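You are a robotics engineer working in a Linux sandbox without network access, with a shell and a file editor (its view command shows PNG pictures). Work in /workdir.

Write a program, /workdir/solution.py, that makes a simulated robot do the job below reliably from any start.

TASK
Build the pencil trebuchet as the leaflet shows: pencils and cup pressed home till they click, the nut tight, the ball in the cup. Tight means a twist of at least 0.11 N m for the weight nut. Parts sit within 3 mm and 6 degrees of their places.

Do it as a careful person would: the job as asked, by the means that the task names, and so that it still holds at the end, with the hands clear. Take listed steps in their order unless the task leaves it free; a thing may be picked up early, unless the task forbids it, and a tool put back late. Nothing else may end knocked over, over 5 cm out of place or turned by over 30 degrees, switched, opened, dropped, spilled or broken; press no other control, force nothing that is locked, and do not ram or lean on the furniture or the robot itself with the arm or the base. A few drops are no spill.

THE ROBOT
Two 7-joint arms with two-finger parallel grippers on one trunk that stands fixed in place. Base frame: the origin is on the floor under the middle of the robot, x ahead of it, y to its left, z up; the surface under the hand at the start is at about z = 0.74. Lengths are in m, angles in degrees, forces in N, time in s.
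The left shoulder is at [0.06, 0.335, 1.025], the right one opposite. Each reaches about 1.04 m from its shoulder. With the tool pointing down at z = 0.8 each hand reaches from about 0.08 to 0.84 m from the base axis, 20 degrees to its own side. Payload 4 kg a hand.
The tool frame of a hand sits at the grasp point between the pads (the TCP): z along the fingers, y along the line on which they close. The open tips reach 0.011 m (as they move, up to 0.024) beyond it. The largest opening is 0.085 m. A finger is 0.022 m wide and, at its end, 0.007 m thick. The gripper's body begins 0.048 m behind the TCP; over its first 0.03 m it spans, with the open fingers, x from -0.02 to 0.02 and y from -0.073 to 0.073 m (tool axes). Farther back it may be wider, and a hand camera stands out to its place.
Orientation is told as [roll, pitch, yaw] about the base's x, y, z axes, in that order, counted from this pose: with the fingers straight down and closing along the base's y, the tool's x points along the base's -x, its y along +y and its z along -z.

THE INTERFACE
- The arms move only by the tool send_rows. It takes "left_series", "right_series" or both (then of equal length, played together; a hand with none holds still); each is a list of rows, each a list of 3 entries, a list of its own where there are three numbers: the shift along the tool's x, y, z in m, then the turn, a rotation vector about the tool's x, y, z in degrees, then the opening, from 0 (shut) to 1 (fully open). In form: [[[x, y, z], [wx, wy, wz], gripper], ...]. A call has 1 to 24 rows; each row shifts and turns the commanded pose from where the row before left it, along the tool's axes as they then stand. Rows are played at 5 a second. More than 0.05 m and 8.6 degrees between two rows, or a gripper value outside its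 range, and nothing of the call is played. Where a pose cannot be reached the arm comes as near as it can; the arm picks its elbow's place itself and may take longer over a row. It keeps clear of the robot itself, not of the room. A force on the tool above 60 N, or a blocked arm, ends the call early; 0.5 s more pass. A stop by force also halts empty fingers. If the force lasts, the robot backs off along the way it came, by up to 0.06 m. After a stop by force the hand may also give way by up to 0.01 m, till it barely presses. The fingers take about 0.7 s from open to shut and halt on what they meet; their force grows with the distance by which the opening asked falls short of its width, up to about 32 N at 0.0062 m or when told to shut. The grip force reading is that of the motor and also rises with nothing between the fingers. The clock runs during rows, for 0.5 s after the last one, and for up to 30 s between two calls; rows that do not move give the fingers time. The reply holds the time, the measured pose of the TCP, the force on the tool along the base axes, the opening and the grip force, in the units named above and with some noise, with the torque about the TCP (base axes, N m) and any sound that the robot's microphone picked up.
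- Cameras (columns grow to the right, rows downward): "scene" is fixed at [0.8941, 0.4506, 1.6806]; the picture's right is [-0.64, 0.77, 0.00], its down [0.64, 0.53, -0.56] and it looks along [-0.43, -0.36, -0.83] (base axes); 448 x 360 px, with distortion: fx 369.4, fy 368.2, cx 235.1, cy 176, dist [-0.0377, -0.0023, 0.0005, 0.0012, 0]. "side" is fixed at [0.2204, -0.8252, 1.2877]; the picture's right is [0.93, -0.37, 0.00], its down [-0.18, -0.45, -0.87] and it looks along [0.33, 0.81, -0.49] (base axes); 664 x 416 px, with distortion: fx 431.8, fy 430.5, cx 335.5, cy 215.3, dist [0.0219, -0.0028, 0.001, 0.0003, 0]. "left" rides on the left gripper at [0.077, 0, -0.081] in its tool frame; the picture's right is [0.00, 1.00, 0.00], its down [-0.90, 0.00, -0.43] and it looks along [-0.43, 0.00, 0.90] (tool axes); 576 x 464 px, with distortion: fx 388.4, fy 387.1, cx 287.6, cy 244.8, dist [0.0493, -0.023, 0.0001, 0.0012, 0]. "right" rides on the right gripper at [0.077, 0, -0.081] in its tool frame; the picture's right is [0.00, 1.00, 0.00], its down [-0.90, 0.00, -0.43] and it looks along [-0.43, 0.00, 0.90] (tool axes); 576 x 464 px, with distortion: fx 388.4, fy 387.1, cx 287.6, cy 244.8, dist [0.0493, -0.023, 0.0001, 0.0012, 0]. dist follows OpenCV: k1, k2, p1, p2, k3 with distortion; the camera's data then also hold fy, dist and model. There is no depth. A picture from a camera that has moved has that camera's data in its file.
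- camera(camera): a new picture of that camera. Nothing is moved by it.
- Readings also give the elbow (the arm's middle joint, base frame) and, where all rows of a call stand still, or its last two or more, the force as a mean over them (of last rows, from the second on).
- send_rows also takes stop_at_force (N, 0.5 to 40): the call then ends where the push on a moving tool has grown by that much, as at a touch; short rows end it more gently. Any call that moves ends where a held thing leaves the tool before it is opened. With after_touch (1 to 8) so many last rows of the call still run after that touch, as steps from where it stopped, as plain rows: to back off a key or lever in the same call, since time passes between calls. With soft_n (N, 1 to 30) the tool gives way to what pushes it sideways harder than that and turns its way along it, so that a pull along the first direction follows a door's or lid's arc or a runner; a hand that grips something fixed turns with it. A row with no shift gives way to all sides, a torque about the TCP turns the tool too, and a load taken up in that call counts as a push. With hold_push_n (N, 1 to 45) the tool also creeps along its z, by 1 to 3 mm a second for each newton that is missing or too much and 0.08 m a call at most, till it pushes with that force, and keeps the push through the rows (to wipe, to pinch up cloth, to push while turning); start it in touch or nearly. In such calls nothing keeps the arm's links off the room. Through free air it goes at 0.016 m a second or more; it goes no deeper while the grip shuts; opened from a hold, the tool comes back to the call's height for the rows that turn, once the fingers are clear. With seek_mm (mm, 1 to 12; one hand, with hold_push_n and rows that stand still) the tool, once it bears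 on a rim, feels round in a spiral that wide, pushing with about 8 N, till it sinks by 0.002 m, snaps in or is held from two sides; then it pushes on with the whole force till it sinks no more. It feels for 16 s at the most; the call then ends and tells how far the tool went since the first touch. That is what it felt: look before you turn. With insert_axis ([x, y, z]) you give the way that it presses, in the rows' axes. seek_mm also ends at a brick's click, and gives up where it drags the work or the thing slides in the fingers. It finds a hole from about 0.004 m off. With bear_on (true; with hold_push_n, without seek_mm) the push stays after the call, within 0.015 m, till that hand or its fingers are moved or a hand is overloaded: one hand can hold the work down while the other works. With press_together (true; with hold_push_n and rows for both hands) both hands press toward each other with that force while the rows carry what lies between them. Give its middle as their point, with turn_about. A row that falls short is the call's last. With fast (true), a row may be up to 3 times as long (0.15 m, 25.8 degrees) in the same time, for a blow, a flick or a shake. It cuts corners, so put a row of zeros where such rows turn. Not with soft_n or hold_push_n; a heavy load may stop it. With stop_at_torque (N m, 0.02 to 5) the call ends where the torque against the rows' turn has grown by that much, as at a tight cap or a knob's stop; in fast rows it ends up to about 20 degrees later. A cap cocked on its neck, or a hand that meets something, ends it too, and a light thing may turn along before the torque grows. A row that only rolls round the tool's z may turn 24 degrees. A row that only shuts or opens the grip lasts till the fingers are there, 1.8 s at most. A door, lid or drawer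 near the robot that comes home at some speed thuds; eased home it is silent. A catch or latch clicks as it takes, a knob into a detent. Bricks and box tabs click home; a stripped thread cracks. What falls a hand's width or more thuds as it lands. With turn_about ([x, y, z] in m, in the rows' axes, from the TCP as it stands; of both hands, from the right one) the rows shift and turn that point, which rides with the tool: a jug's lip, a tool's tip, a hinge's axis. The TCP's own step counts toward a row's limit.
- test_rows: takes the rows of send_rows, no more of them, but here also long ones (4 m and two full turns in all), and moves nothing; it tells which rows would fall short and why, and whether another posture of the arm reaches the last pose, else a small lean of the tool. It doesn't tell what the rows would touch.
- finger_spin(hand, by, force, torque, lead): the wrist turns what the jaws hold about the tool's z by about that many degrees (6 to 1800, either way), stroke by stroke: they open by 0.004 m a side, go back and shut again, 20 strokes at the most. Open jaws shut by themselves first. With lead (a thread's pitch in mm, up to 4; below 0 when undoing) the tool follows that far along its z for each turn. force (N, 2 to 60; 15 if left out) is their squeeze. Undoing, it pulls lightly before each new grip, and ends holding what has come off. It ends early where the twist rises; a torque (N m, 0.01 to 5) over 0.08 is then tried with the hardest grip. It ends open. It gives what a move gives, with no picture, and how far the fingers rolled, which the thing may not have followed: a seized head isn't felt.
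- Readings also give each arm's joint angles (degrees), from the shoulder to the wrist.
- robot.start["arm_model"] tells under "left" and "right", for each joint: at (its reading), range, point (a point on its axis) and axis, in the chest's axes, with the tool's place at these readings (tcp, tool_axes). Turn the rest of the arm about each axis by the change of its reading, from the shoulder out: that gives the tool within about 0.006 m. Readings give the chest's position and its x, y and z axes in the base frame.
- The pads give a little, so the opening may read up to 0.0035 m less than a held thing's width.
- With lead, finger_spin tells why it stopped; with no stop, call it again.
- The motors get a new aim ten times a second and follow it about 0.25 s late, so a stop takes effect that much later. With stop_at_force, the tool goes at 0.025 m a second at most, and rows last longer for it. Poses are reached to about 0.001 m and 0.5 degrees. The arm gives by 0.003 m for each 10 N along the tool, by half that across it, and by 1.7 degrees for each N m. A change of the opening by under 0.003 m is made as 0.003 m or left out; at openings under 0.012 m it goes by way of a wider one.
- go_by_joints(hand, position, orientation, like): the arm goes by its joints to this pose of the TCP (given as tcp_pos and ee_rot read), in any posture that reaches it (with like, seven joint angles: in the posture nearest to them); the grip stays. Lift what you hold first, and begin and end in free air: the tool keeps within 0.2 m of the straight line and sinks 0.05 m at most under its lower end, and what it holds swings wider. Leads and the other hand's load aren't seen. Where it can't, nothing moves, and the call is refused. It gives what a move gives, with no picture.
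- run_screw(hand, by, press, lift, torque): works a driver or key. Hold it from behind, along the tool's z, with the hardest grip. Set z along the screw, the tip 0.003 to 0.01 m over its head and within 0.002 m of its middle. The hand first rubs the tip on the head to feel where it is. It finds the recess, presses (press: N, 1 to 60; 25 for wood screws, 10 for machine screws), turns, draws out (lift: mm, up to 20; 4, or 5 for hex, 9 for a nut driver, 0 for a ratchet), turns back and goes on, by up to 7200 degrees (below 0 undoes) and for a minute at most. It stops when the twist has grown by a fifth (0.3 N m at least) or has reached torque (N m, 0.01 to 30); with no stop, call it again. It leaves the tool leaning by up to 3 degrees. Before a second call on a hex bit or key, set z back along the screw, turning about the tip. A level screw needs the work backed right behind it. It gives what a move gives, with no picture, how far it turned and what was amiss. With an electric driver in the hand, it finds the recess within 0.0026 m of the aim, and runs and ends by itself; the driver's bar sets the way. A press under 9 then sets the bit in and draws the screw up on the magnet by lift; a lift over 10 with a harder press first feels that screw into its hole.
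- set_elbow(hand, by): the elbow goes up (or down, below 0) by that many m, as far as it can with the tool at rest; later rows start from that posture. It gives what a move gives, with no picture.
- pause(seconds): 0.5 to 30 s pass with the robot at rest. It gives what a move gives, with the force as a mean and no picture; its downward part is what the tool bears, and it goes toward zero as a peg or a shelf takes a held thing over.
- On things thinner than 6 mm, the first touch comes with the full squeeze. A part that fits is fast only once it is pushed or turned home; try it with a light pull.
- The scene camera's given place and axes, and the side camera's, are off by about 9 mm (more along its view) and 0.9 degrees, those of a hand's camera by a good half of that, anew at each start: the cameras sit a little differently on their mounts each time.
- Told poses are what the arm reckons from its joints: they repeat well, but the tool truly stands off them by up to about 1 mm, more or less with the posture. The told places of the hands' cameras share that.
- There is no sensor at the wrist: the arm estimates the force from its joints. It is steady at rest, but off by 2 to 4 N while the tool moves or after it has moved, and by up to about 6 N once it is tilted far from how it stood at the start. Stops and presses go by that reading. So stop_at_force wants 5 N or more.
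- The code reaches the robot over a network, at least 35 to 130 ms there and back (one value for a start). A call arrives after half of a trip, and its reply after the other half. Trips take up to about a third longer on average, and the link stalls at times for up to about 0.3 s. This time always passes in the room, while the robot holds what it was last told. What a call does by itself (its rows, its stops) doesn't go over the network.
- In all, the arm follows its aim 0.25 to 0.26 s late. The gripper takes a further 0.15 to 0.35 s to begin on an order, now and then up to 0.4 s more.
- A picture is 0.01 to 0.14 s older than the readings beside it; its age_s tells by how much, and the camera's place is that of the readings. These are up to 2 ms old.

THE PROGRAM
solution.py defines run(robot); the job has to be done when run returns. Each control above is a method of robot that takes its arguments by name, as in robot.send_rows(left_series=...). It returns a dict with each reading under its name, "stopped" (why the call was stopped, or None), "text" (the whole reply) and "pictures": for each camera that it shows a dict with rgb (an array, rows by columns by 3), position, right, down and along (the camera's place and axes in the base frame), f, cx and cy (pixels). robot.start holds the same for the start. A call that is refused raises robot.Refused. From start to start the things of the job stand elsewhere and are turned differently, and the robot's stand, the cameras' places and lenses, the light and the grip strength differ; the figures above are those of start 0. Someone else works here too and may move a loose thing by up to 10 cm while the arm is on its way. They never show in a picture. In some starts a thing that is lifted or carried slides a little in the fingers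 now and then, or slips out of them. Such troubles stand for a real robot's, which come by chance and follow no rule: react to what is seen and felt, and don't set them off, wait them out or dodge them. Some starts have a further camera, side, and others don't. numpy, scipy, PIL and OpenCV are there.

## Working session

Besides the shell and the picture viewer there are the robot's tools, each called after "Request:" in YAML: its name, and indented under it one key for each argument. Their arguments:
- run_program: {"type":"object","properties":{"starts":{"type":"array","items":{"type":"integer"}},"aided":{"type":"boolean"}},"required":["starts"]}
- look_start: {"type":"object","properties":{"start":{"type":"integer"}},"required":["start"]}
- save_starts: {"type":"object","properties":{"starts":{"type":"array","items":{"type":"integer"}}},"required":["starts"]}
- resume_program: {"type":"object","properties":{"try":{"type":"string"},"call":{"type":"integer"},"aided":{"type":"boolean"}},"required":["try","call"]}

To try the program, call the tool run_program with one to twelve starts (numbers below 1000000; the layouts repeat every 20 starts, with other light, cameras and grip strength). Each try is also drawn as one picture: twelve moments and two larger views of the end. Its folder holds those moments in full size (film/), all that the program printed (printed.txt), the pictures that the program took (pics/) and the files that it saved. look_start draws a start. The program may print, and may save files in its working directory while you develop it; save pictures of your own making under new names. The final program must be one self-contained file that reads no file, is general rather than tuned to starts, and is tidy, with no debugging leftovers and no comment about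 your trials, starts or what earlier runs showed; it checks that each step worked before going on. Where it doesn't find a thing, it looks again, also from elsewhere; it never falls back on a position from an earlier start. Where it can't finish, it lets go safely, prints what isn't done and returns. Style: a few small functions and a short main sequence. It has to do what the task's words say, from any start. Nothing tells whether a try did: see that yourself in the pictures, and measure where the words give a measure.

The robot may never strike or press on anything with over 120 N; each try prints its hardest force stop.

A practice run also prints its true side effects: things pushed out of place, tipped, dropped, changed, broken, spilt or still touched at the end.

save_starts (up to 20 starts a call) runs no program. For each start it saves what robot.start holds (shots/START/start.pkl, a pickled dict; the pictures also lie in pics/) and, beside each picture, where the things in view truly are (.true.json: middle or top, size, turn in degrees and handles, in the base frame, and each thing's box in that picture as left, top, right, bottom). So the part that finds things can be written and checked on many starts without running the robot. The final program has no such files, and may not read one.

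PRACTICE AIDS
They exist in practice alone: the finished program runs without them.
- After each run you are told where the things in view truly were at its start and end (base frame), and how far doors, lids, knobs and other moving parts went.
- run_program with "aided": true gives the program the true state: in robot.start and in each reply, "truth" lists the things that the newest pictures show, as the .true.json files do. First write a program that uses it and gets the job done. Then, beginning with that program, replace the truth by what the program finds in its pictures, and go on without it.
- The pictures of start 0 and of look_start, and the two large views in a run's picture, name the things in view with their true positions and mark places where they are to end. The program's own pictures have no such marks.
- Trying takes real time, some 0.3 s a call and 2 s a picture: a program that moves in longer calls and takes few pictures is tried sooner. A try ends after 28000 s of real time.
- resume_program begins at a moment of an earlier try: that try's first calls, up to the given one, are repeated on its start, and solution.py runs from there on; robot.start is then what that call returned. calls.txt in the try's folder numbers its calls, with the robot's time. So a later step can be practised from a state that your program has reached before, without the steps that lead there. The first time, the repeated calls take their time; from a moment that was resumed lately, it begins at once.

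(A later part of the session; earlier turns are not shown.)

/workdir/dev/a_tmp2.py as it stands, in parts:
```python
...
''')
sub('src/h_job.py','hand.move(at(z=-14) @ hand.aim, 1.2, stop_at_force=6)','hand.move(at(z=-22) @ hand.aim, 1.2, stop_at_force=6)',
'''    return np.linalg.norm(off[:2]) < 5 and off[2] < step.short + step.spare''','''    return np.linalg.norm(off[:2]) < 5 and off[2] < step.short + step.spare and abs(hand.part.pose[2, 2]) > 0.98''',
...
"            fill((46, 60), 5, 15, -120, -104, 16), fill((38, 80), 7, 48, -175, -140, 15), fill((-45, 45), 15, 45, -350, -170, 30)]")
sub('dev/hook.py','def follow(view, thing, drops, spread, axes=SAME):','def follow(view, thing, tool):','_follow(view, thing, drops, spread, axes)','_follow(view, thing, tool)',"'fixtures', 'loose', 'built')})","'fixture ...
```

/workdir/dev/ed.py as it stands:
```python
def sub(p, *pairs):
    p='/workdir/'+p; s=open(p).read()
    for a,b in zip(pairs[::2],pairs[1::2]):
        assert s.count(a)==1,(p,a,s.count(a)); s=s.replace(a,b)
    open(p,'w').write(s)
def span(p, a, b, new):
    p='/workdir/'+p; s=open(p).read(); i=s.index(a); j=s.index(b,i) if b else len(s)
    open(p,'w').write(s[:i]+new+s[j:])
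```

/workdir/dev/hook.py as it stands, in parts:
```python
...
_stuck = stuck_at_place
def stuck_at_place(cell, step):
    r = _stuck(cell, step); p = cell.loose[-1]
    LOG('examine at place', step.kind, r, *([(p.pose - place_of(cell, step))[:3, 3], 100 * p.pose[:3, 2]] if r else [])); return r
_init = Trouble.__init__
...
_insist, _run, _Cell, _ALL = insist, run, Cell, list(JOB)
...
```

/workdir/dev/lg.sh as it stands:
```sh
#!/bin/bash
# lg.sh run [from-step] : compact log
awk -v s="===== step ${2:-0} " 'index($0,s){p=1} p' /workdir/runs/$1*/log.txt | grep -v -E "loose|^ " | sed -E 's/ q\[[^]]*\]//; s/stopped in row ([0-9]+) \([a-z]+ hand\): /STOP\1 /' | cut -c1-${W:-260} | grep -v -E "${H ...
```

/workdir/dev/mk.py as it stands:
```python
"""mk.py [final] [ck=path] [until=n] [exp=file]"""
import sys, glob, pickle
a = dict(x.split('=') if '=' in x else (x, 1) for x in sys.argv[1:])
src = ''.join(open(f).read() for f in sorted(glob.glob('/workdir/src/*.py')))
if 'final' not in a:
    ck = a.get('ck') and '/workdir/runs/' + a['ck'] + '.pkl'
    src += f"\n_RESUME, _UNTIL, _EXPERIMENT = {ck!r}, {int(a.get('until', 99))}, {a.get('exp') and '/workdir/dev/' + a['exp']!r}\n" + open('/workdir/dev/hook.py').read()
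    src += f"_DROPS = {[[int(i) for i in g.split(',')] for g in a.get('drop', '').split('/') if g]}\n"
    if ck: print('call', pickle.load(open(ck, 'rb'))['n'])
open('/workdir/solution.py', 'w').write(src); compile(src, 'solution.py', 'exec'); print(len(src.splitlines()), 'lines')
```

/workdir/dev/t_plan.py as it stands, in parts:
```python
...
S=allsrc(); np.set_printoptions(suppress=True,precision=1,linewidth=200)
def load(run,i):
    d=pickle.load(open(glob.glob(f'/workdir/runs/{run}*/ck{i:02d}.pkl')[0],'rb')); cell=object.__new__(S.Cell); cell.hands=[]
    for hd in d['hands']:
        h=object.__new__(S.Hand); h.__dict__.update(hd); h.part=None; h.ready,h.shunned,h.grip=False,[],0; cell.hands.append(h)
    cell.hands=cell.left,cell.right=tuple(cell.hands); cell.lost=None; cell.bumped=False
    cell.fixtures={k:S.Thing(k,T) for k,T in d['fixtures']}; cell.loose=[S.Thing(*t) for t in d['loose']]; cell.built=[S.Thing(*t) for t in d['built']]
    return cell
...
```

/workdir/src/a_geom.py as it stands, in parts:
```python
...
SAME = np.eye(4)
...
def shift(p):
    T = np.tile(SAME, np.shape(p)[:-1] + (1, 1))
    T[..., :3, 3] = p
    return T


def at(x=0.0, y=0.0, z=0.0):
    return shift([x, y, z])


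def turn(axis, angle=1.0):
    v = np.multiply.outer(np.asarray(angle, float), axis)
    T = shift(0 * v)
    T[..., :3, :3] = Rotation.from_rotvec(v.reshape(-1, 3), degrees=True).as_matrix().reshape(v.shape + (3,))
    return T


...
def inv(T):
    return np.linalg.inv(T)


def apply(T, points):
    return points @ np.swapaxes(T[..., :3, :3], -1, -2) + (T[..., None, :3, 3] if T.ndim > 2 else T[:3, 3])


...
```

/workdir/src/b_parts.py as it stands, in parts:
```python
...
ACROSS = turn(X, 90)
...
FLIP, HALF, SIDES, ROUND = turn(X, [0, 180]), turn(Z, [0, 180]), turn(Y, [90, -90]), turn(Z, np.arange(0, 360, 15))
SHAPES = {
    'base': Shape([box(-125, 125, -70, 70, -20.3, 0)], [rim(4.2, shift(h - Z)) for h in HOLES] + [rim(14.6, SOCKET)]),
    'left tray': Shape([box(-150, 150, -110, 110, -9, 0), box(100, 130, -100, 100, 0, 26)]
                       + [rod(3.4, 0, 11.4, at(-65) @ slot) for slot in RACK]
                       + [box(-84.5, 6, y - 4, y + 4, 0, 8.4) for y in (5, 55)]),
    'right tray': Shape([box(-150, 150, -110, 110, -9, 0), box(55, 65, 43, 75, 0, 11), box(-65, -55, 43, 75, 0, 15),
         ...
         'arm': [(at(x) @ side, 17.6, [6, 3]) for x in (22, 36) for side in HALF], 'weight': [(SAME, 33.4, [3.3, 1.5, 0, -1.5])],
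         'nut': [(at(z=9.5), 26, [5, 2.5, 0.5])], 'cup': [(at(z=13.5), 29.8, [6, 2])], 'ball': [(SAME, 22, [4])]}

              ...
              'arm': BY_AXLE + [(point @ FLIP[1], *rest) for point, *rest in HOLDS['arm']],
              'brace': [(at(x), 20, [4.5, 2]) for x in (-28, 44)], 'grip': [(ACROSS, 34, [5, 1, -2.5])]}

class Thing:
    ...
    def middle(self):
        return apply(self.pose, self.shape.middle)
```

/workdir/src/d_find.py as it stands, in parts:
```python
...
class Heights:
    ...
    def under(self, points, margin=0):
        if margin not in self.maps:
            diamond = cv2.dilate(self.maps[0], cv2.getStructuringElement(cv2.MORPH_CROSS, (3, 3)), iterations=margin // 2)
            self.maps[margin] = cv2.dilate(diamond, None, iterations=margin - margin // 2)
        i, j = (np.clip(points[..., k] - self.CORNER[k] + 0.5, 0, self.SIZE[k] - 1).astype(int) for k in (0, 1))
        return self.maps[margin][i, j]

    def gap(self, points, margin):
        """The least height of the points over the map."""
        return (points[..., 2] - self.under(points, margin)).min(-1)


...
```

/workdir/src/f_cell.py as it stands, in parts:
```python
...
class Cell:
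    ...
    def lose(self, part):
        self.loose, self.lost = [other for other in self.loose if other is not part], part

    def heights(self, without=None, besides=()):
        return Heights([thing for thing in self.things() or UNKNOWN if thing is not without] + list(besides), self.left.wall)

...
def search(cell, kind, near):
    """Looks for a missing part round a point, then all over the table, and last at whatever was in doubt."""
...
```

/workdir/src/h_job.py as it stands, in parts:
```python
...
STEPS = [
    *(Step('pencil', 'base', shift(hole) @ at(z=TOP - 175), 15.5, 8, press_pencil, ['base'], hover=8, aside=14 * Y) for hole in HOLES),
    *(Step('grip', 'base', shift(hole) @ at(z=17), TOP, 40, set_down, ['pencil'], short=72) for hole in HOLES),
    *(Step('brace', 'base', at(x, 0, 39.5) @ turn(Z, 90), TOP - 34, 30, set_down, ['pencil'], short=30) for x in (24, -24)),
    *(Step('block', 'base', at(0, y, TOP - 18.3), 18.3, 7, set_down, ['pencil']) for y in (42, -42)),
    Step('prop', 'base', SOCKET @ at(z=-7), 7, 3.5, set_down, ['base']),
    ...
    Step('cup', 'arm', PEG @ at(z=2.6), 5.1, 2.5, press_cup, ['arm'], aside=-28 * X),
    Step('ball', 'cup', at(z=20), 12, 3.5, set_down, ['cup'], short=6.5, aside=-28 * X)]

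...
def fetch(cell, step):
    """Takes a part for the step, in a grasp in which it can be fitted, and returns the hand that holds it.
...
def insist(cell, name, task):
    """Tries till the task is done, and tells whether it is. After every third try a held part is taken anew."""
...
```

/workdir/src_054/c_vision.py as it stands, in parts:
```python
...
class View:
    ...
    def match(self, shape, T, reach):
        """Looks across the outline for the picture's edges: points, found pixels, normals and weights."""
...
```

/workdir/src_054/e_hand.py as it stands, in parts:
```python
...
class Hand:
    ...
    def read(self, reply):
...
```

```bash
cd /workdir/dev; W=200 ./lg.sh 056_start41117 12 | grep -v set_ | head -42
```

```text
[549] ===== step 12 fit the prop cpu 114
[553] locate 0553_r prop 1 merit 0.60 at [510.7 -323.1 834.6] d [-0.9 -0.1 -0. ] rot [0. -0. -0.] 
[558] send r9 force=8 [511. -322.7 923.8] r[-0.1 0.1 -150.4] F[0.6 0.1 1. ] w25.9 g0.0 | 
[563] paus conds=1 | 
[563] TROUBLE dropped on purpose
[564] TROUBLE a part slipped in the fingers
[565] TROUBLE a part slipped in the fingers
[566] TROUBLE a part slipped in the fingers
[567] TROUBLE a part slipped in the fingers
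[568] TROUBLE a part slipped in the fingers
[612] examine prop True [461.3 -89.6 789.5] z-axis [0.8 94.6 32.5] 
[619] locate 0619_l prop 1 merit 0.53 at [459.2 -89.6 789.5] d [-2.1 0. 0. ] rot [-0. 0. -0.1] 
[624] send l9 force=8 [457.3 -106.2 805.4] r[-3.2 10.3 87.8] F[0.2 -0.7 0.7] w18.9 g0.1 | 
[635] send l7 force=6 [546. 143.7 817.9] r[-0.4 -60.2 -104.6] F[2.9 -1.9 3.2] w11.9 g32.5 | 
[636] send l5 force=6 [546.2 144. 817.8] r[-0.3 -60.4 -104.7] F[3.3 -2.2 3.4] w11.9 g32.9 | STOP5 ; 
[652] examine prop True [543.8 135.7 825.6] z-axis [-0.1 -0.1 100. ] 
[657] locate 0657_l prop 1 merit 0.61 at [543.4 135.4 825.6] d [-0.4 -0.3 0. ] rot [0. -0. 0.] 
[662] send l9 force=8 [542.5 136. 916. ] r[-0.6 0.4 -152.4] F[-0.1 -0.4 0.5] w25.2 g0.0 | 
[668] follow 0668_l prop 1 merit 0.52 at [410. -45.3 867.7] d [-0. -0.2 0.1] rot [-0.3 0.1 0. ] 
[668] locate 0668_l base 1 merit 0.15 at [417. 26.5 751.6] d [0.8 4.4 -0. ] rot [-0. -0. 0.3] 
[668] locate 0668_l base 1 merit 0.12 at [418.7 28.2 751.7] d [2.5 6.2 -0. ] rot [-0. -0. 0.3] 
[676] TROUBLE the place for the prop was not to be seen
[678] send l4 force=15 [458.9 20. 1119.1] r[-0.8 20. 179.9] F[-0.7 0.1 -0.6] w17.5 g32.2 | 
[682] follow 0682_l prop 1 merit 0.52 at [428.6 -34.7 867.1] d [-0. 0. 0.] rot [0.1 0.1 0. ] 
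[682] locate 0682_l base 1 merit 0.86 at [426.7 31.3 750.9] d [-0.2 -0.5 0.2] rot [0. 0. 0.] 
[687] send l3 force=6 [434.1 -39.9 933.3] r[-1.2 0.6 -173.4] F[0.3 -0.2 -0.4] w17.5 g32.7 | 
[688] send l5 force=6 [435.2 -40.1 931.3] r[-1.2 0.6 -173.4] F[-0.9 0.1 1.6] w17.5 g32.9 | STOP5 ; 
[693] locate 0693_l base 1 merit 0.89 at [426.7 31.5 751. ] d [-0. 0.2 0.1] rot [0. 0. -0.] 
[693] locate 0693_l prop 1 merit 0.57 at [433.9 -38.1 839.6] d [-0.8 0. 0. ] rot [0.1 -0. -0. ] 
[693] ===== step 13 fit the arm cpu 176
[699] locate 0699_r arm 1 merit 0.66 at [397.8 -192.8 790.2] d [-0.3 -0.2 0. ] rot [0. 0. -0.] 
[702] send r9 force=8 [467.9 -193.3 785.5] r[0.1 0.1 179.8] F[-0.6 0. 1.5] w25.2 g0.0 | 
[707] paus conds=1 | 
[707] TROUBLE dropped on purpose
[708] TROUBLE a part slipped in the fingers
[709] TROUBLE a part slipped in the fingers
[710] TROUBLE a part slipped in the fingers
[711] TROUBLE a part slipped in the fingers
[712] TROUBLE a part slipped in the fingers
[733] examine arm True [393.8 -123.9 784.7] z-axis [-0.7 -13.6 99.1] 
[737] locate 0737_r arm 1 merit 0.76 at [394.1 -124.4 784.8] d [0.4 -0.5 0.1] rot [0. 0. -0.] 
[741] send r9 force=8 [445.8 -144.8 777.5] r[-7.4 -2.6 158.2] F[-0.5 -1. 0. ] w25.2 g0.0 | 
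```

```bash
cd /workdir/dev; HIDE=zzzz W=170 ./lg.sh 056_start41117 12 | awk -F'[][]' '$2>=612 && $2<=668' | grep -v -E "set_" | cut -c1-150 | head -50; cd ../runs/056_start41117; ls v06[0-6]*.png | tr '\n' ' '; python3 -c "
import cv2,numpy as np,glob
fs=sorted(glob.glob('v06[0-6]*.png'))[-9:]
ims=[cv2.putText(cv2.imread(f),f,(5,20),0,.7,(0,255,255),2) for f in fs]
cv2.imwrite('/tmp/a.png',np.vstack([np.hstack(ims[i:i+3]) for i in (0,3,6)]))"
```

```text
[612] examine prop True [461.3 -89.6 789.5] z-axis [0.8 94.6 32.5] 
[614] send r15 [469.7 -400.5 1040.7] r[0. 0.1 179.9] F[1. -1.1 -0.9] w85.1 g0.2 | 
[616] send l24 [450.9 -58.2 888.6] r[-2.1 10.1 94.2] F[0.6 -0.4 0.6] w40.9 g0.1 | 
[617] send l4 [451.1 -91.3 855.1] r[-3.2 10.3 87.8] F[0. -1.5 0.4] w40.9 g0.0 | 
[619] locate 0619_l prop 1 merit 0.53 at [459.2 -89.6 789.5] d [-2.1 0. 0. ] rot [-0. 0. -0.1] 
[620] send l5 [449.3 -95.1 835.4] r[-3.2 10.3 87.8] F[0.3 -1.3 0.5] w18.9 g0.0 | 
[621] send l5 [456.2 -100. 840.9] r[-3.2 10.3 87.8] F[-0.1 -0.9 1.6] w18.9 g0.1 | 
[622] send l4 [455.9 -98.6 839.9] r[-3.2 10.3 87.8] F[0.1 -0.3 0.5] w18.9 g0.1 | 
[623] send l4 [455.3 -100.1 840.2] r[-3.2 10.3 87.8] F[0.5 -1.3 0.6] w18.9 g0.0 | 
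[624] send l9 force=8 [457.3 -106.2 805.4] r[-3.2 10.3 87.8] F[0.2 -0.7 0.7] w18.9 g0.1 | 
[625] send l1 [457.3 -106.3 805.5] r[-3.2 10.3 87.8] F[0.1 -0.7 0.8] w11.9 g32.8 | 
[626] send l1 [457.3 -106.3 805.5] r[-3.2 10.3 87.8] F[-0.1 -0.8 0.6] w11.9 g33.1 | 
[628] send l24 [510.7 57.5 950.7] r[39. -19.3 -169.7] F[1.6 -2.2 0.1] w11.9 g32.7 | 
[629] send l9 [539.4 147.2 852.5] r[-0.5 -60.1 -104.5] F[3.6 -2. 0.2] w11.9 g32.9 | 
[631] send l4 [539.3 147.5 842.4] r[-0.4 -60.1 -104.6] F[2.8 -2.1 1.9] w11.9 g32.8 | 
[632] send l4 [545.6 142.2 845.3] r[-0.4 -60.1 -104.6] F[3.2 -2.4 1.4] w11.9 g32.9 | 
[633] send l4 [546.4 142.8 844.8] r[-0.4 -60.1 -104.6] F[3.5 -2.2 1.5] w11.9 g33.0 | 
[634] send l4 [545.3 142.6 844.8] r[-0.4 -60.1 -104.6] F[3.5 -1.9 0.4] w11.9 g32.9 | 
[635] send l7 force=6 [546. 143.7 817.9] r[-0.4 -60.2 -104.6] F[2.9 -1.9 3.2] w11.9 g32.5 | 
[636] send l5 force=6 [546.2 144. 817.8] r[-0.3 -60.4 -104.7] F[3.3 -2.2 3.4] w11.9 g32.9 | STOP5 ; 
[637] send l1 [546.1 144. 817.7] r[-0.4 -60.4 -104.7] F[3.2 -1.9 1.9] w21.7 g0.0 | 
[638] send l1 [546.2 144. 817.9] r[-0.3 -60.4 -104.7] F[3.2 -1.8 1.9] w21.7 g0.1 | 
[639] send l4 [556. 181.3 840.2] r[-0.3 -60.4 -104.7] F[2.6 -1.1 1. ] w21.7 g0.0 | 
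[641] send l13 [543.5 169.7 964.7] r[14.7 0.1 -150.1] F[-0.3 0.2 0. ] w21.7 g0.1 | 
[642] send l1 [543.6 169.7 964.6] r[14.6 0.1 -150.1] F[-0.4 0.2 0.1] w85.1 g0.0 | 
[646] send l11 [539.8 75.6 961. ] r[-15.6 -0.5 150. ] F[-0.3 0.2 0. ] w85.1 g0.1 | 
[650] send l16 [483.8 133.5 961.4] r[-14.8 -0.5 44.9] F[0.3 -0.9 0.7] w85.1 g0.1 | 
[652] examine prop True [543.8 135.7 825.6] z-axis [-0.1 -0.1 100. ] 
[654] send l23 [536.4 138.2 970. ] r[-0.5 0.5 -152.3] F[-1.6 -0.6 -0.2] w47.3 g0.0 | 
[657] locate 0657_l prop 1 merit 0.61 at [543.4 135.4 825.6] d [-0.4 -0.3 0. ] rot [0. -0. 0.] 
[658] send l5 [536.3 138.7 950. ] r[-0.5 0.4 -152.4] F[-0.3 -0.8 0.2] w25.2 g0.1 | 
[659] send l4 [543.1 134.5 950.5] r[-0.5 0.4 -152.4] F[-0.6 -0.1 0.6] w25.2 g0.1 | 
[660] send l4 [543.2 135.6 950.3] r[-0.5 0.4 -152.4] F[0.3 -0.1 0.6] w25.2 g0.1 | 
[661] send l4 [542.9 135.3 951.1] r[-0.5 0.4 -152.4] F[-0.4 -0.5 1.5] w25.2 g0.0 | 
[662] send l9 force=8 [542.5 136. 916. ] r[-0.6 0.4 -152.4] F[-0.1 -0.4 0.5] w25.2 g0.0 | 
[663] send l1 [542.5 136. 916.2] r[-0.5 0.4 -152.4] F[0.1 -0.3 0.8] w17.5 g33.0 | 
[664] send l1 [542.5 136. 916.2] r[-0.5 0.4 -152.4] F[0.1 -0.4 0.7] w17.5 g32.8 | 
[666] send l24 [409.5 -45.4 958.1] r[-0.7 0.3 -179.6] F[-0.4 -1.5 0.1] w17.5 g32.9 | 
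[668] follow 0668_l prop 1 merit 0.52 at [410. -45.3 867.7] d [-0. -0.2 0.1] rot [-0.3 0.1 0. ] 
[668] locate 0668_l base 1 merit 0.15 at [417. 26.5 751.6] d [0.8 4.4 -0. ] rot [-0. -0. 0.3] 
[668] locate 0668_l base 1 merit 0.12 at [418.7 28.2 751.7] d [2.5 6.2 -0. ] rot [-0. -0. 0.3] 
v0604_r.png v0608_r.png v0612_r.png v0619_l.png v0644_l.png v0648_l.png v0652_l.png v0657_l.png v0668_l.png 
```

View /tmp/a.png

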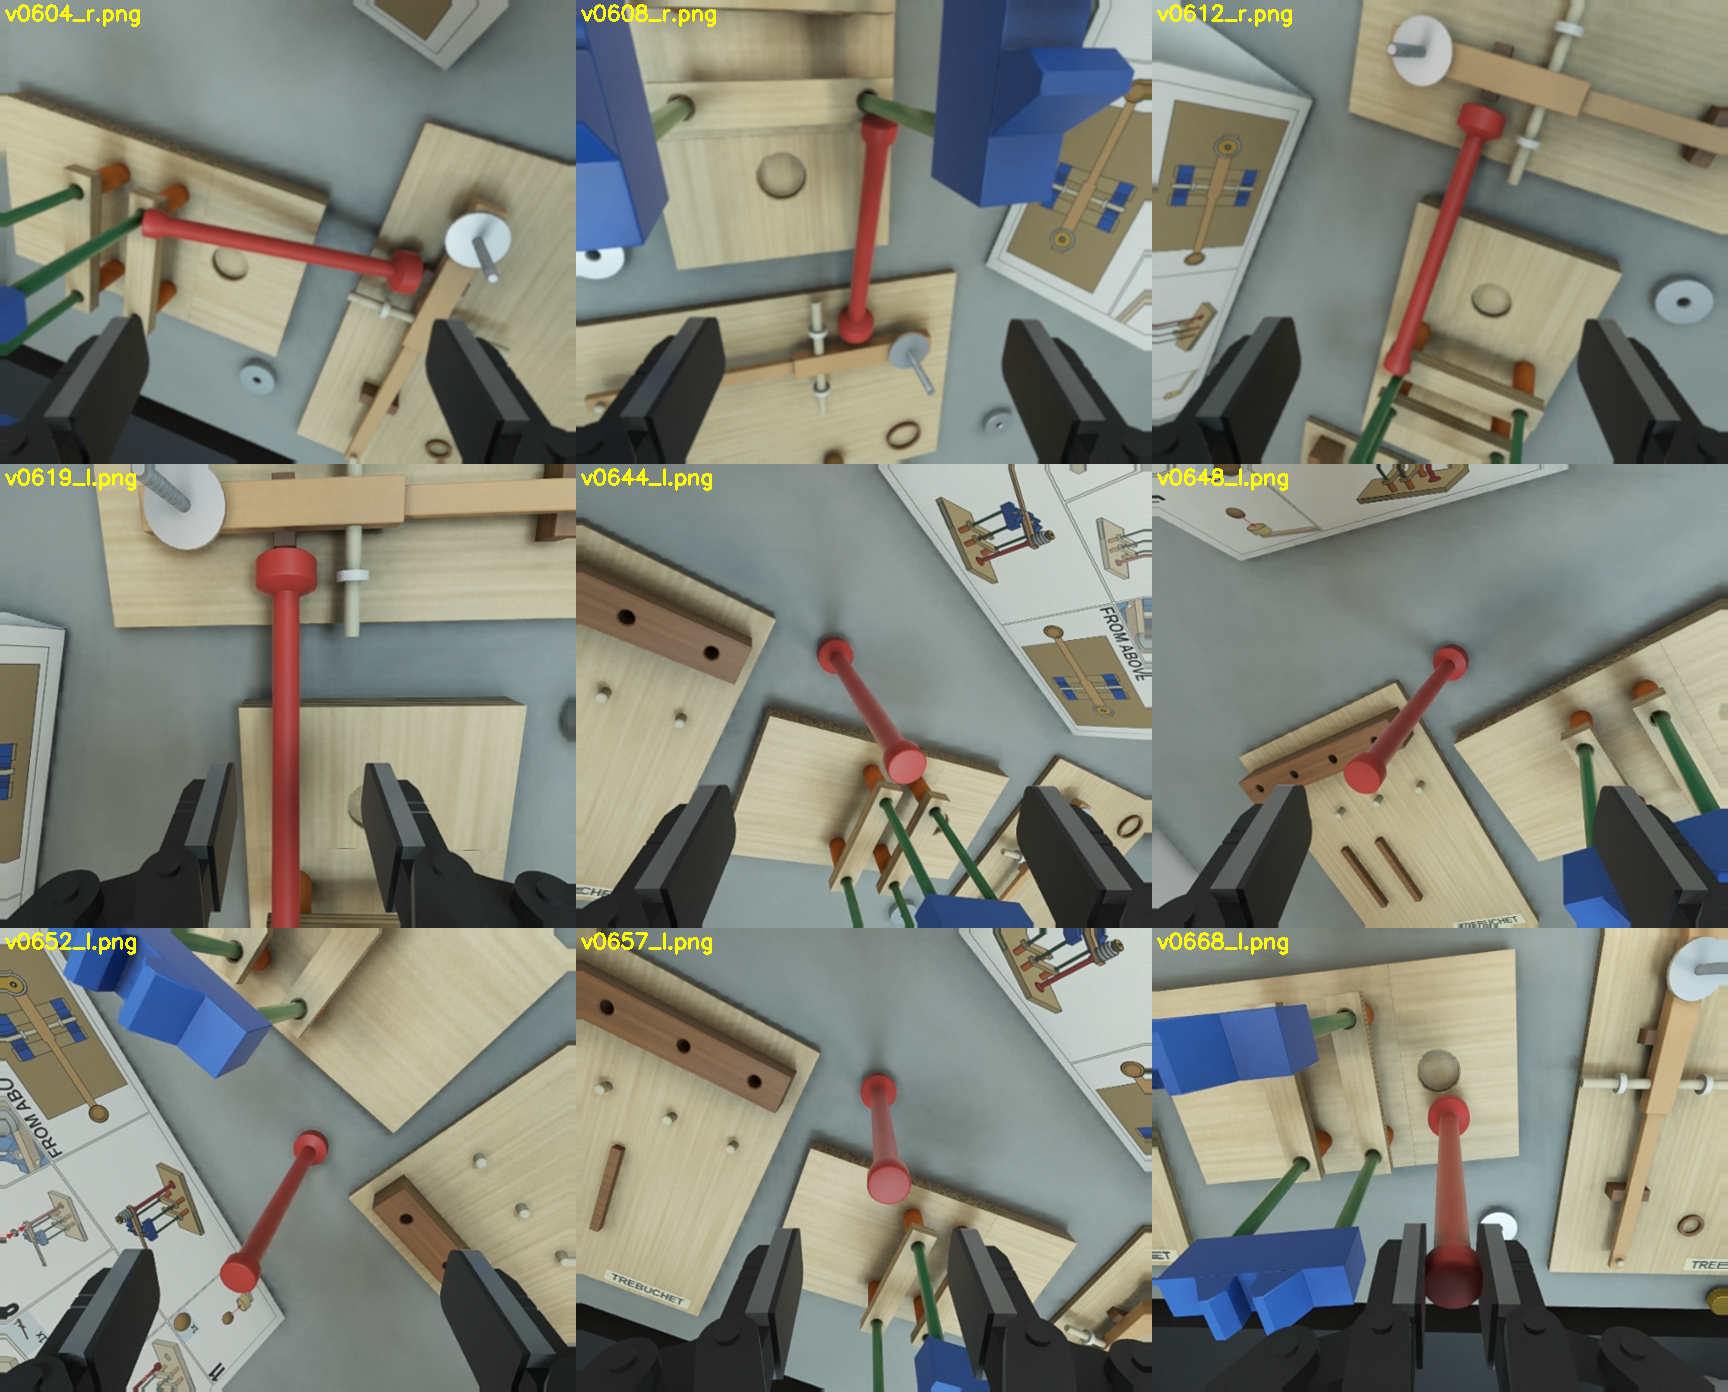

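```bash
cd /workdir/dev; nproc; cat > t_slips.py <<'E'
import glob,re,collections
C=collections.Counter(); N=0; slides=collections.defaultdict(list); L=[]
for f in sorted(glob.glob('/workdir/runs/0[3-5]*/log.txt')):
    t=open(f).read()
    if 'step 0 ' not in t or 'step 19 ' not in t: continue
    N+=1; kind=None; last=None; n0=0
    for l in t.split('\n'):
        m=re.search(r'===== step (\d+) fit the (\w+)',l)
        if m: kind=m[2]; last=None
        m=re.search(r'follow \S+ (\w+) 1 merit (\S+) at .* d \[(.*?)\]',l)
        if m: last=float(m[3].split()[2]); slides[m[1]].append(last)
        if 'left the tool' in l and re.search(r'g(0\.\d|\d+\.\d)',l) and ('thud' in l or re.search(r' w0\.0| g0\.',l)):
            C[kind]+=1; L.append((kind,f.split('/')[3],l[:6],last)); last=None
print(N,C)
for k,v in slides.items(): print(k,len(v),sorted(round(x,1) for x in v if x<-1.4))
for l in sorted(L):
    if l[0] in('ball','weight','nut','cup'): print(l)
E
python3 t_slips.py
```

```text
2
87 Counter({'grip': 61, 'weight': 8, None: 7, 'nut': 4, 'ball': 4, 'brace': 4, 'cup': 3, 'pencil': 3, 'prop': 2, 'block': 1})
pencil 362 [-11.0, -8.4, -5.1, -3.3, -3.2, -1.5]
grip 348 [-2.1, -2.0, -1.9, -1.9, -1.9, -1.8, -1.7, -1.6, -1.6, -1.6, -1.5, -1.5, -1.5, -1.5]
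brace 174 [-2.9, -1.9, -1.8, -1.5]
block 174 [-4.0, -3.8, -3.7, -3.3, -2.8, -2.1, -2.0, -1.8, -1.5]
prop 88 [-3.8, -3.7, -2.5, -1.7]
arm 88 [-5.1, -4.6, -2.9, -2.7]
weight 268 []
nut 87 [-2.6]
cup 183 [-4.3, -1.5]
ball 89 [-3.9, -2.5]Traceback (most recent call last):
  File "/workdir/dev/t_slips.py", line 16, in <module>
    for l in sorted(L):
             ~~~~~~^^^
TypeError: '<' not supported between instances of 'str' and 'NoneType'
```

```bash
cd /workdir/dev; cat > t_slips.py <<'E'
import glob,re,collections
C=collections.Counter(); N=0; L=[]
for f in sorted(glob.glob('/workdir/runs/0[3-5]*/log.txt')):
    t=open(f).read()
    if 'step 0 ' not in t or 'step 13 ' not in t: continue
    N+=1; kind='?'; last=None; lines=t.split('\n'); n0=-99; pickn=0
    for i,l in enumerate(lines):
        m=re.search(r'===== step (\d+) fit the (\w+)',l)
        if m: kind=m[2]; last=None
        m=re.search(r'follow \S+ (\w+) 1 merit (\S+) at .* d \[(.*?)\]',l)
        if m: last=float(m[3].split()[2])
        if 'force=8' in l: pickn=int(re.match(r'\[(\d+)',l)[1])
        if 'left the tool' in l and not re.search(r'send [lr]1 ',l):
            n=int(re.match(r'\[(\d+)',l)[1]); C[kind]+=1; L.append((kind,f.split('/')[3],n,n-pickn,str(last),re.search(r'send (\w+)',l)[1],re.search(r'row (\d+)',l)[1],re.search(r' w\S+ g\S+',l)[0],'thud' in l)); last=None
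print(N,C)
for l in sorted(L): print(*l)
E
python3 t_slips.py
```

```text
98 Counter({'weight': 11, 'nut': 6, '?': 5, 'cup': 5, 'brace': 5, 'ball': 4, 'prop': 3, 'block': 3, 'pencil': 3, 'grip': 2, 'arm': 1})
? 031_start46 561 4 -0.1 r19 13  w25.5 g0.1 True
? 031_start46 586 4 None r21 3  w24.8 g0.0 False
? 031_start46 670 4 -0.2 r19 7  w24.1 g0.1 False
? 031_start46 701 4 0.1 r16 3  w24.8 g0.0 False
? 031_start46 730 4 -0.4 r16 6  w25.2 g0.0 False
arm 054_start30710 614 4 None l19 14  w0.0 g21.7 True
ball 047_start113 1015 4 None l24 15  w18.7 g0.8 True
ball 048_start114 1016 4 None r24 9  w19.2 g0.0 False
ball 054_start31016 1047 4 None r24 7  w16.3 g0.0 False
ball 056_start40000 989 7 -2.5 l7 3  w14.9 g0.1 True
block 038_start82 596 4 None l22 12  w29.7 g1.7 False
block 047_start119 657 8 None l4 4  w16.8 g1.7 False
block 049_start118 635 4 None l20 9  w0.0 g18.0 False
brace 049_start118 488 4 None l20 9  w0.0 g15.6 False
brace 049_start7708 447 4 None l18 6  w0.0 g23.0 False
brace 051_start11112 448 4 None l17 10  w0.0 g18.5 False
brace 051_start21816 460 4 None l20 6  w0.0 g19.1 False
brace 054_start31016 525 4 None l18 10  w0.0 g33.3 True
cup 034_start55 907 35 0.0 r13 7  w7.9 g0.2 False
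cup 034_start59 961 34 0.0 r13 8  w8.7 g0.0 False
cup 044_start1012 1186 4 None r24 10  w26.7 g0.1 False
cup 045_start1026 1524 4 None r24 8  w26.1 g0.1 False
cup 048_start112 802 6 None r4 4  w26.7 g0.4 False
grip 051_start21301 524 10 None l4 4  w13.2 g0.0 False
grip 056_start40101 404 7 None l8 8  w29.9 g0.2 False
nut 034_start56 936 4 -0.0 r17 8  w0.0 g27.3 False
nut 041_start87 771 4 None r17 7  w0.0 g21.0 False
nut 045_start1026 1422 4 None r10 7  w0.0 g19.2 False
nut 049_start2203 804 4 None r17 5  w0.0 g26.0 False
nut 051_start21816 832 4 None r18 7  w0.0 g16.9 False
nut 054_start30912 845 4 None r15 7  w0.0 g19.8 False
pencil 047_start119 190 4 None l22 11  w0.0 g18.3 False
pencil 048_start108 280 4 None l20 13  w0.0 g31.2 False
pencil 048_start108 327 5 None r24 6  w0.0 g31.3 False
prop 032_start49 464 4 None r15 7  w9.6 g0.0 False
prop 051_start21816 633 8 0.1 r5 1  w0.0 g18.6 False
prop 054_start30912 558 4 None r16 8  w0.0 g20.4 False
weight 032_start50 602 4 None r15 9  w22.3 g0.0 False
weight 032_start51 581 4 None r16 7  w24.8 g0.0 False
weight 032_start51 634 4 None r23 7  w24.8 g0.0 False
weight 034_start70 761 4 None r22 7  w0.0 g29.1 False
weight 041_start87 649 4 None r23 6  w0.0 g14.1 False
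weight 045_start1026 1227 4 None r19 11  w0.0 g13.5 True
weight 047_start113 622 4 None r24 14  w0.0 g15.5 True
weight 048_start101 785 4 None r23 11  w0.0 g22.5 True
weight 048_start114 662 4 None r19 7  w0.0 g23.7 False
weight 049_start118 885 4 None r21 7  w0.0 g13.1 False
weight 056_start40101 856 4 None r23 6  w0.0 g17.8 False
```

```bash
cd /workdir/dev; python3 - <<'E'
from ed import *
sub('src/b_parts.py', "'ball': [(SAME, 22, [4])]", "'ball': [(SAME, 22, [8, 4])]")
sub('src/h_job.py', "short=6.5, aside", "short=10.5, aside")
sub('dev/hook.py', "r = _stuck(cell, step); p = cell.loose[-1]\n", "r = _stuck(cell, step); p = r and cell.loose[-1]\n")
E
cat > t_reach.py <<'E'
"""t_reach.py kind,kind n seed"""
from t_plan import *
import t_plan
RUNS=[os.path.basename(os.path.dirname(f)) for f in sorted(glob.glob('/workdir/runs/05[46]_*/ck19.pkl'))]
STEP={'pencil':[0,1,2,3],'grip':[4,5,6,7],'brace':[8,9],'block':[10,11],'prop':[12],'arm':[13],'weight':[14,15,16],'nut':[17],'cup':[18],'ball':[19]}
X,Y=S.X,S.Y
REST={'pencil':[S.turn(X,90)],'grip':[S.turn(X,90)],'brace':[S.SAME,S.turn(X,90)],'block':[S.turn(X,90),S.turn(X,90),S.turn(X,-90),S.SAME,S.turn(X,180),S.turn(Y,90)],'prop':[S.turn(X,88.2)],
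      'arm':[S.SAME],'weight':[S.SAME],'nut':[S.SAME,S.turn(X,180),S.turn(X,90),S.turn(X,130)],'cup':[S.SAME,S.turn(X,180),S.turn(X,90),S.turn(X,130)],'ball':[S.SAME]}
def case(kind,seed):
    rng=np.random.default_rng(seed); run=rng.choice(RUNS); i=int(rng.choice(STEP[kind])); cell=load(run,i)
    mine=[p for p in cell.loose if p.kind==kind]; org=mine[rng.integers(len(mine))]; cell.loose=[p for p in cell.loose if p.kind!=kind or p is not org]
    H=cell.heights(); base=cell.fixtures['base'].middle; k=rng.integers(len(REST[kind])); sh=S.SHAPES[kind]
    while 1:
        t=rng.uniform(0.1,1); p=org.middle*(1-t)+base*t+rng.normal(0,45,3)
        T=S.shift(p)@S.turn(S.Z,rng.uniform(0,360))@REST[kind][k]@S.shift(-sh.middle); P=S.apply(T,sh.points); g=H.under(P)
        if g.max()-g.min()>(1 if sh.radius<60 else 10) or g.max()>763 or P[:,0].min()<cell.middle[0]-190: continue
        T=S.at(z=-H.gap(P,0))@T; break
    others=[p for p in cell.loose if p.kind==kind]
    for p in others: p.kind='other'
    cell.loose.append(S.Thing(kind,T)); return cell,S.STEPS[i],k,run
if __name__=='__main__':
  for kind in sys.argv[1].split(','):
    bad=0; n=int(sys.argv[2]); t=time.time(); st=[]
    for seed in range(n):
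        cell,step,k,run=case(kind,seed); part=cell.loose[-1]; p0=part.middle; T0=part.pose; t_plan.out=[]
        try: S.fetch(cell,step); st.append(len(t_plan.out)//2)
        except S.Trouble as e:
            bad+=1; print(' ',kind,seed,'rest',k,'at',p0.round(),'base',S.apply(S.inv(cell.fixtures['base'].pose),p0)[:2].round(),'z',T0[:3,2].round(1),len(t_plan.out)//2,str(e)[-18:],flush=True)
    print(kind,'bad',bad,'of',n,'regrasps',np.bincount(st),round(time.time()-t),'s',flush=True)
E
(timeout 570 python3 t_reach.py block,brace,grip,ball 50 > /tmp/r1.txt 2>&1 &) ; timeout 570 python3 t_reach.py weight,nut,cup,arm,prop,pencil 40 > /tmp/r2.txt 2>&1; sleep 1; cat /tmp/r1.txt /tmp/r2.txt
```

```text
  block 1 rest 4 at [462. 198. 769.] base [-210.  -57.] z [-0.  0. -1.] 0  cannot be reached
  block 4 rest 5 at [252. 107. 775.] base [ -37. -168.] z [-1.   0.1  0. ] 0  cannot be reached
  block 9 rest 5 at [546. 178. 798.] base [-103.    5.] z [ 0.2 -1.   0. ] 0  cannot be reached
  block 10 rest 1 at [291. -74. 749.] base [ -1. -99.] z [ 0.8 -0.7  0. ] 0  cannot be reached
  block 11 rest 2 at [318.  58. 749.] base [   9. -101.] z [-1.   0.3  0. ] 0  cannot be reached
  block 15 rest 4 at [332.  26. 759.] base [  -4. -133.] z [-0.  0. -1.] 0  cannot be reached
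  block 18 rest 4 at [530. 103. 782.] base [-88. -13.] z [-0.  0. -1.] 0  cannot be reached
  block 26 rest 1 at [395. 110. 749.] base [ -24. -111.] z [-0.5 -0.9  0. ] 0  cannot be reached
  block 28 rest 1 at [298. 129. 749.] base [ -57. -117.] z [-0.4 -0.9  0. ] 0  cannot be reached
  block 34 rest 5 at [365. 160. 797.] base [-87. -50.] z [ 0.7 -0.7  0. ] 0  cannot be reached
  weight 13 rest 0 at [642.  14. 744.] base [ -1. 101.] z [0. 0. 1.] 0  cannot be reached
  weight 27 rest 0 at [522. -93. 766.] base [ 65. -43.] z [0. 0. 1.] 0  cannot be reached
  weight 32 rest 0 at [589. -42. 767.] base [56. 49.] z [0. 0. 1.] 0  cannot be reached
weight bad 3 of 40 regrasps [37] 5 s
  nut 8 rest 1 at [516.  55. 747.] base [ 5. 96.] z [ 0. -0. -1.] 0  cannot be reached
  nut 13 rest 3 at [484. -36. 776.] base [ 53. -57.] z [ 0.7  0.2 -0.6] 0  cannot be reached
  nut 15 rest 2 at [426. -35. 775.] base [ 57. -40.] z [ 0.8 -0.6  0. ] 0  cannot be reached
  nut 22 rest 1 at [599.   5. 747.] base [50. 84.] z [-0.  0. -1.] 0  cannot be reached
  nut 24 rest 1 at [ 551. -119.  769.] base [58. 44.] z [-0.  0. -1.] 0  cannot be reached
  nut 36 rest 0 at [540.  -7. 769.] base [-54.  44.] z [0. 0. 1.] 0  cannot be reached
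nut bad 6 of 40 regrasps [ 7  3 23  1] 152 s
  cup 13 rest 3 at [ 606. -135.  758.] base [150.  66.] z [ 0.7  0.2 -0.6] 0  cannot be reached
cup bad 1 of 40 regrasps [ 4  9 26] 174 s
arm bad 0 of 40 regrasps [39  1] 8 s
prop bad 0 of 40 regrasps [ 3 33  4] 82 s
  pencil 32 rest 0 at [580. 314. 753.] base [-299.   35.] z [-0.1 -1.   0. ] 0  cannot be reached
```

```bash
cd /workdir/dev; cat /tmp/r1.txt | tail -3; python3 - <<'E'
from ed import *
sub('src/b_parts.py', """              'brace': [(at(x), 20, [4.5, 2])""", """              'block': [(at(z=19.2) @ ACROSS @ side, 38.5, [7, 3, -1]) for side in HALF],
              'brace': [(at(x), 20, [4.5, 2])""")
sub('dev/t_reach.py', "for seed in range(n):", "for seed in (eval(sys.argv[3]) if len(sys.argv)>3 else range(n)):", "st.append(len(t_plan.out)//2)", "st.append(len(t_plan.out)//2); len(sys.argv)>3 and print(' ',seed,'ok',*t_plan.out,flush=True)")
E
(timeout 570 python3 t_reach.py block 5 "[1,4,9,10,11]" > /tmp/r1.txt 2>&1 &) ; time timeout 570 python3 t_reach.py block 5 "[15,18,26,28,34]" > /tmp/r2.txt 2>&1; sleep 20; cat /tmp/r1.txt /tmp/r2.txt
```

```text
  block 26 rest 1 at [395. 110. 749.] base [ -24. -111.] z [-0.5 -0.9  0. ] 0  cannot be reached
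  block 28 rest 1 at [298. 129. 749.] base [ -57. -117.] z [-0.4 -0.9  0. ] 0  cannot be reached
  block 34 rest 5 at [365. 160. 797.] base [-87. -50.] z [ 0.7 -0.7  0. ] 0  cannot be reached
  block 1 rest 4 at [462. 198. 769.] base [-210.  -57.] z [-0.  0. -1.] 0  cannot be reached
  block 4 rest 5 at [252. 107. 775.] base [ -37. -168.] z [-1.   0.1  0. ] 0  cannot be reached
  block 9 rest 5 at [546. 178. 798.] base [-103.    5.] z [ 0.2 -1.   0. ] 0  cannot be reached
  block 10 rest 1 at [291. -74. 749.] base [ -1. -99.] z [ 0.8 -0.7  0. ] 0  cannot be reached
  block 11 rest 2 at [318.  58. 749.] base [   9. -101.] z [-1.   0.3  0. ] 0  cannot be reached
block bad 5 of 5 regrasps [] 44 s
  block 15 rest 4 at [332.  26. 759.] base [  -4. -133.] z [-0.  0. -1.] 0  cannot be reached
  block 18 rest 4 at [530. 103. 782.] base [-88. -13.] z [-0.  0. -1.] 0  cannot be reached
  26 ok r0(0.1) >0(0.1)[359. 112.]t90 r45(0.7)@[359. 112.] >45(0.0)[359.  72.]t0 l0(0.0)
  28 ok r0(0.2) >0(0.0)[251.  52.]t90 l45(0.0)@[251.  52.] >45(0.4)[651. 352.]t0 l0(0.0)
  block 34 rest 5 at [365. 160. 797.] base [-87. -50.] z [ 0.7 -0.7  0. ] 0  cannot be reached
block bad 3 of 5 regrasps [0 0 2] 79 s
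real	1m20.660s
user	1m8.181s
sys	0m0.592s
```

```bash
cd /workdir/runs; for f in $(grep -l "cannot be reached" 0[3-5]*/log.txt); do echo "$f $(grep -c 'on purpose' $f) $(grep -B1 'cannot be reached' $f | head -2 | cut -c1-110 | tr '\n' ' ') | $(tail -2 $(dirname $f)/printed.txt | head -1 | cut -c1-40)"; done; echo; for f in 0[45]*/printed.txt; do grep -q "Not done" $f && echo "$f $(grep -c purpose $f) $(grep While $f | tail -1 | cut -c1-90)"; done
```

```text
041_start89/log.txt 0 [264] ===== step 3 fit the pencil cpu 56 [264] TROUBLE the pencil cannot be reached  | Not done: fit the pencil, fit the grip, 
042_start1002/log.txt 1 [570] set_ hand=left by=0.1 [479.9 530.9 882.8] r[15. -0.4 -44.6] F[0.6 2.7 -1.5] w24.8 g0.0 | left hand out o [572] TROUBLE the pencil cannot be reached  | Not done: fit the pencil.
042_start1015/log.txt 2 [405] send l16 [580.2 289.9 875.8] r[14.8 0. -90.1] F[-1.5 -2.1 -2.1] w10.0 g0.1 q[22 32 25 103 -22 35 -75] |  [407] TROUBLE the pencil cannot be reached  | Not done: fit the pencil.
043_start1013/log.txt 1 [252] ===== step 3 fit the pencil cpu 91 [252] TROUBLE the pencil cannot be reached  | Not done: fit the pencil.
044_start1012/log.txt 9 [1305] examine cup True [450.8 47.5 776.7] z-axis [3.2 -99.9 0.1]  [1305] TROUBLE the cup cannot be reached  | The trebuchet is built.
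045_start1055/log.txt 10 [1149] ===== step 16 fit the weight cpu 255 [1149] TROUBLE the weight cannot be reached  | The trebuchet is built.
045_start1056/log.txt 2 [700] examine grip True [674.2 329. 747.9] z-axis [100. -1. -0.1] TRUE d[-0.2 -1. 0.1] tilt90 yaw89.0 [700] TROUBLE the grip cannot be reached  | Not done: fit the grip, fit the brace, f
054_start30710/log.txt 0 [1049] examine nut True [524.5 -14.8 746.7] z-axis [2. 1.3 -100. ]  [1049] TROUBLE the nut cannot be reached  | Not done: fit the nut, fit the cup, fit 
056_start40202/log.txt 1 [503] examine block True [294.8 145.1 749.1] z-axis [-83.5 -55. -0. ]  [503] TROUBLE the block cannot be reached  | Not done: fit the block, fit the block, 

041_start86/printed.txt 0 
041_start89/printed.txt 0 
042_start1002/printed.txt 1 
042_start1009/printed.txt 1 
042_start1015/printed.txt 2 
043_start1013/printed.txt 1 
043_start1019/printed.txt 2 
044_start1006/printed.txt 7 
044_start1035/printed.txt 4 
044_start1036/printed.txt 1 
045_start1026/printed.txt 10 
045_start1029/printed.txt 1 
045_start1056/printed.txt 2 
045_start1059/printed.txt 4 
046_start1004/printed.txt 2 While trying to fit the pencil: the right arm was held up.
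051_start21816/printed.txt 0 While trying to fit the nut: a nut is not to be found.
054_start30710/printed.txt 0 While trying to fit the nut: the nut cannot be reached.
056_start40000/printed.txt 2 While trying to fit the ball: list index out of range.
056_start40202/printed.txt 1 While trying to fit the block: the block cannot be reached.
```

```bash
cd /workdir/dev; HIDE=zzz W=120 ./lg.sh 056_start40202 10 | sed -n '14,32p' | grep -v TROUBLE; cat > e_blk.py <<'E'
def experiment(cell):
    _st['n'] = 484
    for h in cell.hands:
        h.read(h.robot.start); h.aim = h.pose; h.opening = h.width
    p = min([p for p in cell.loose if p.kind == 'block'], key=lambda p: p.middle[0]); cell.lose(p); p.pose = at(300, 150, 850)
    for name, task in _ALL[11:]:
        if not insist(cell, name, task): break
    insist(cell, 'clear', clear_hands)
E
python3 mk.py ck=056_start40202/ck10 exp=e_blk.py
```

```text
[472] send l1 [254. 231.9 781.1] r[-0.1 -15.3 131. ] F[-0.8 -1.1 0.9] w18.0 g23.9 | 
[473] send l1 [254. 231.9 781.1] r[-0.1 -15.3 131. ] F[-0.8 -0.9 1. ] w18.0 g23.6 | 
[475] send l8 [347.6 134.8 881.7] r[0. -14.3 111.9] F[0.3 1.1 -0.3] w43.1 g0.1 | 
[476] paus conds=1 | 
[477] send l1 [347.8 134.6 881.8] r[0. -14.3 111.9] F[0.4 0.6 -0.4] w0.0 g14.5 | 
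[478] send l1 [347.8 134.6 881.8] r[0. -14.3 111.9] F[0.4 0.5 -0.4] w0.0 g14.8 | 
[479] send l1 [347.8 134.6 881.8] r[0. -14.3 111.9] F[0.2 0.6 -0.4] w0.0 g15.0 | 
[480] send l1 [347.7 134.6 881.8] r[0. -14.3 111.9] F[0.3 0.5 -0.5] w0.0 g14.7 | 
[481] send l1 [347.8 134.6 881.8] r[0. -14.3 112. ] F[0.3 0.6 -0.5] w0.0 g14.5 | 
[482] send l1 [347.8 134.6 881.8] r[0. -14.3 111.9] F[0.3 0.6 -0.4] w9.9 g0.1 | 
[483] send l1 [347.8 134.6 881.8] r[0. -14.3 111.9] F[0.3 0.6 -0.4] w9.9 g0.0 | 
[484] send l4 [352. 124.2 926.2] r[0. -14.3 111.9] F[0.6 -1.1 -0.3] w9.9 g0.1 | 
[486] send l9 [346.7 151.1 962.1] r[-0.2 20.3 90. ] F[0.7 -0.8 -1.3] w9.9 g0.0 | 
call 449
1708 lines
```

Request:
resume_program:
  try: "056_start40202"
  call: 484

```text
start 40202: the program ran to its end; ended at 1850 s after 576 calls; force stops 0; side effects: none; picture: runs/057_start40202/film.png
truly, at the start (base frame, m): trebuchet base middle [0.415, 0.022, 0.751], turned -90.0 degrees; pencil grip middle [0.565, 0.296, 0.757], turned 90.0 degrees; pencil grip middle [0.528, 0.123, 0.757], turned -48.0 degrees; pencil grip middle [0.517, 0.004, 0.757], turned -30.0 degrees; pencil grip middle [0.595, 0.379, 0.757], turned 33.0 degrees; cross brace middle [0.388, 0.328, 0.762], turned 0.0 degrees; bearing block middle [0.439, 0.441, 0.749], turned 10.0 degrees; cross brace middle [0.333, 0.328, 0.762], turned 0.0 degrees; bearing block middle [0.254, 0.232, 0.768], turned -49.0 degrees; red prop middle [0.502, -0.304, 0.835], turned -88.0 degrees; throwing arm middle [0.384, -0.177, 0.79], turned 2.0 degrees; steel weight middle [0.308, -0.07, 0.744], turned 83.0 degrees; steel weight middle [0.547, -0.217, 0.75], turned 131.0 degrees; steel weight middle [0.254, -0.426, 0.744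], turned -45.0 degrees; cork ball middle [0.233, -0.02, 0.751], turned 115.0 degrees; green pencil middle [0.515, 0.376, 0.838], turned -90.0 degrees
truly, at the end (base frame, m): trebuchet base middle [0.415, 0.022, 0.751], turned -90.0 degrees; pencil grip middle [0.373, -0.002, 0.779], turned 19.0 degrees; pencil grip middle [0.457, 0.047, 0.779], turned -28.0 degrees; pencil grip middle [0.457, -0.002, 0.779], turned -34.0 degrees; pencil grip middle [0.374, 0.046, 0.779], turned -34.0 degrees; cross brace middle [0.415, -0.002, 0.801], turned 90.0 degrees; bearing block middle [0.373, 0.022, 0.923], turned -89.0 degrees; cross brace middle [0.415, 0.046, 0.801], turned 90.0 degrees; bearing block middle [0.458, 0.023, 0.923], turned 90.0 degrees; red prop middle [0.416, -0.048, 0.841], turned -60.0 degrees; throwing arm middle [0.416, 0.057, 0.955], turned -90.0 degrees; steel weight middle [0.418, -0.047, 0.946], turned 83.0 degrees; steel weight middle [0.417, -0.047, 0.955], turned 164.0 degrees; steel weight middle [0.417, -0.047, 0.964], turned 0.0 degrees; cork ball middle [0.414, 0.17, 0.955], turned 168.0 degrees; green pencil middle [0.457, -0.002, 0.834], turned -135.0 degrees
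While trying to fit the block: the block is not where it was.
While trying to fit the cup: the cup is not where it was.
step 21 calls 1060 t 1850.2 cpu 118
```

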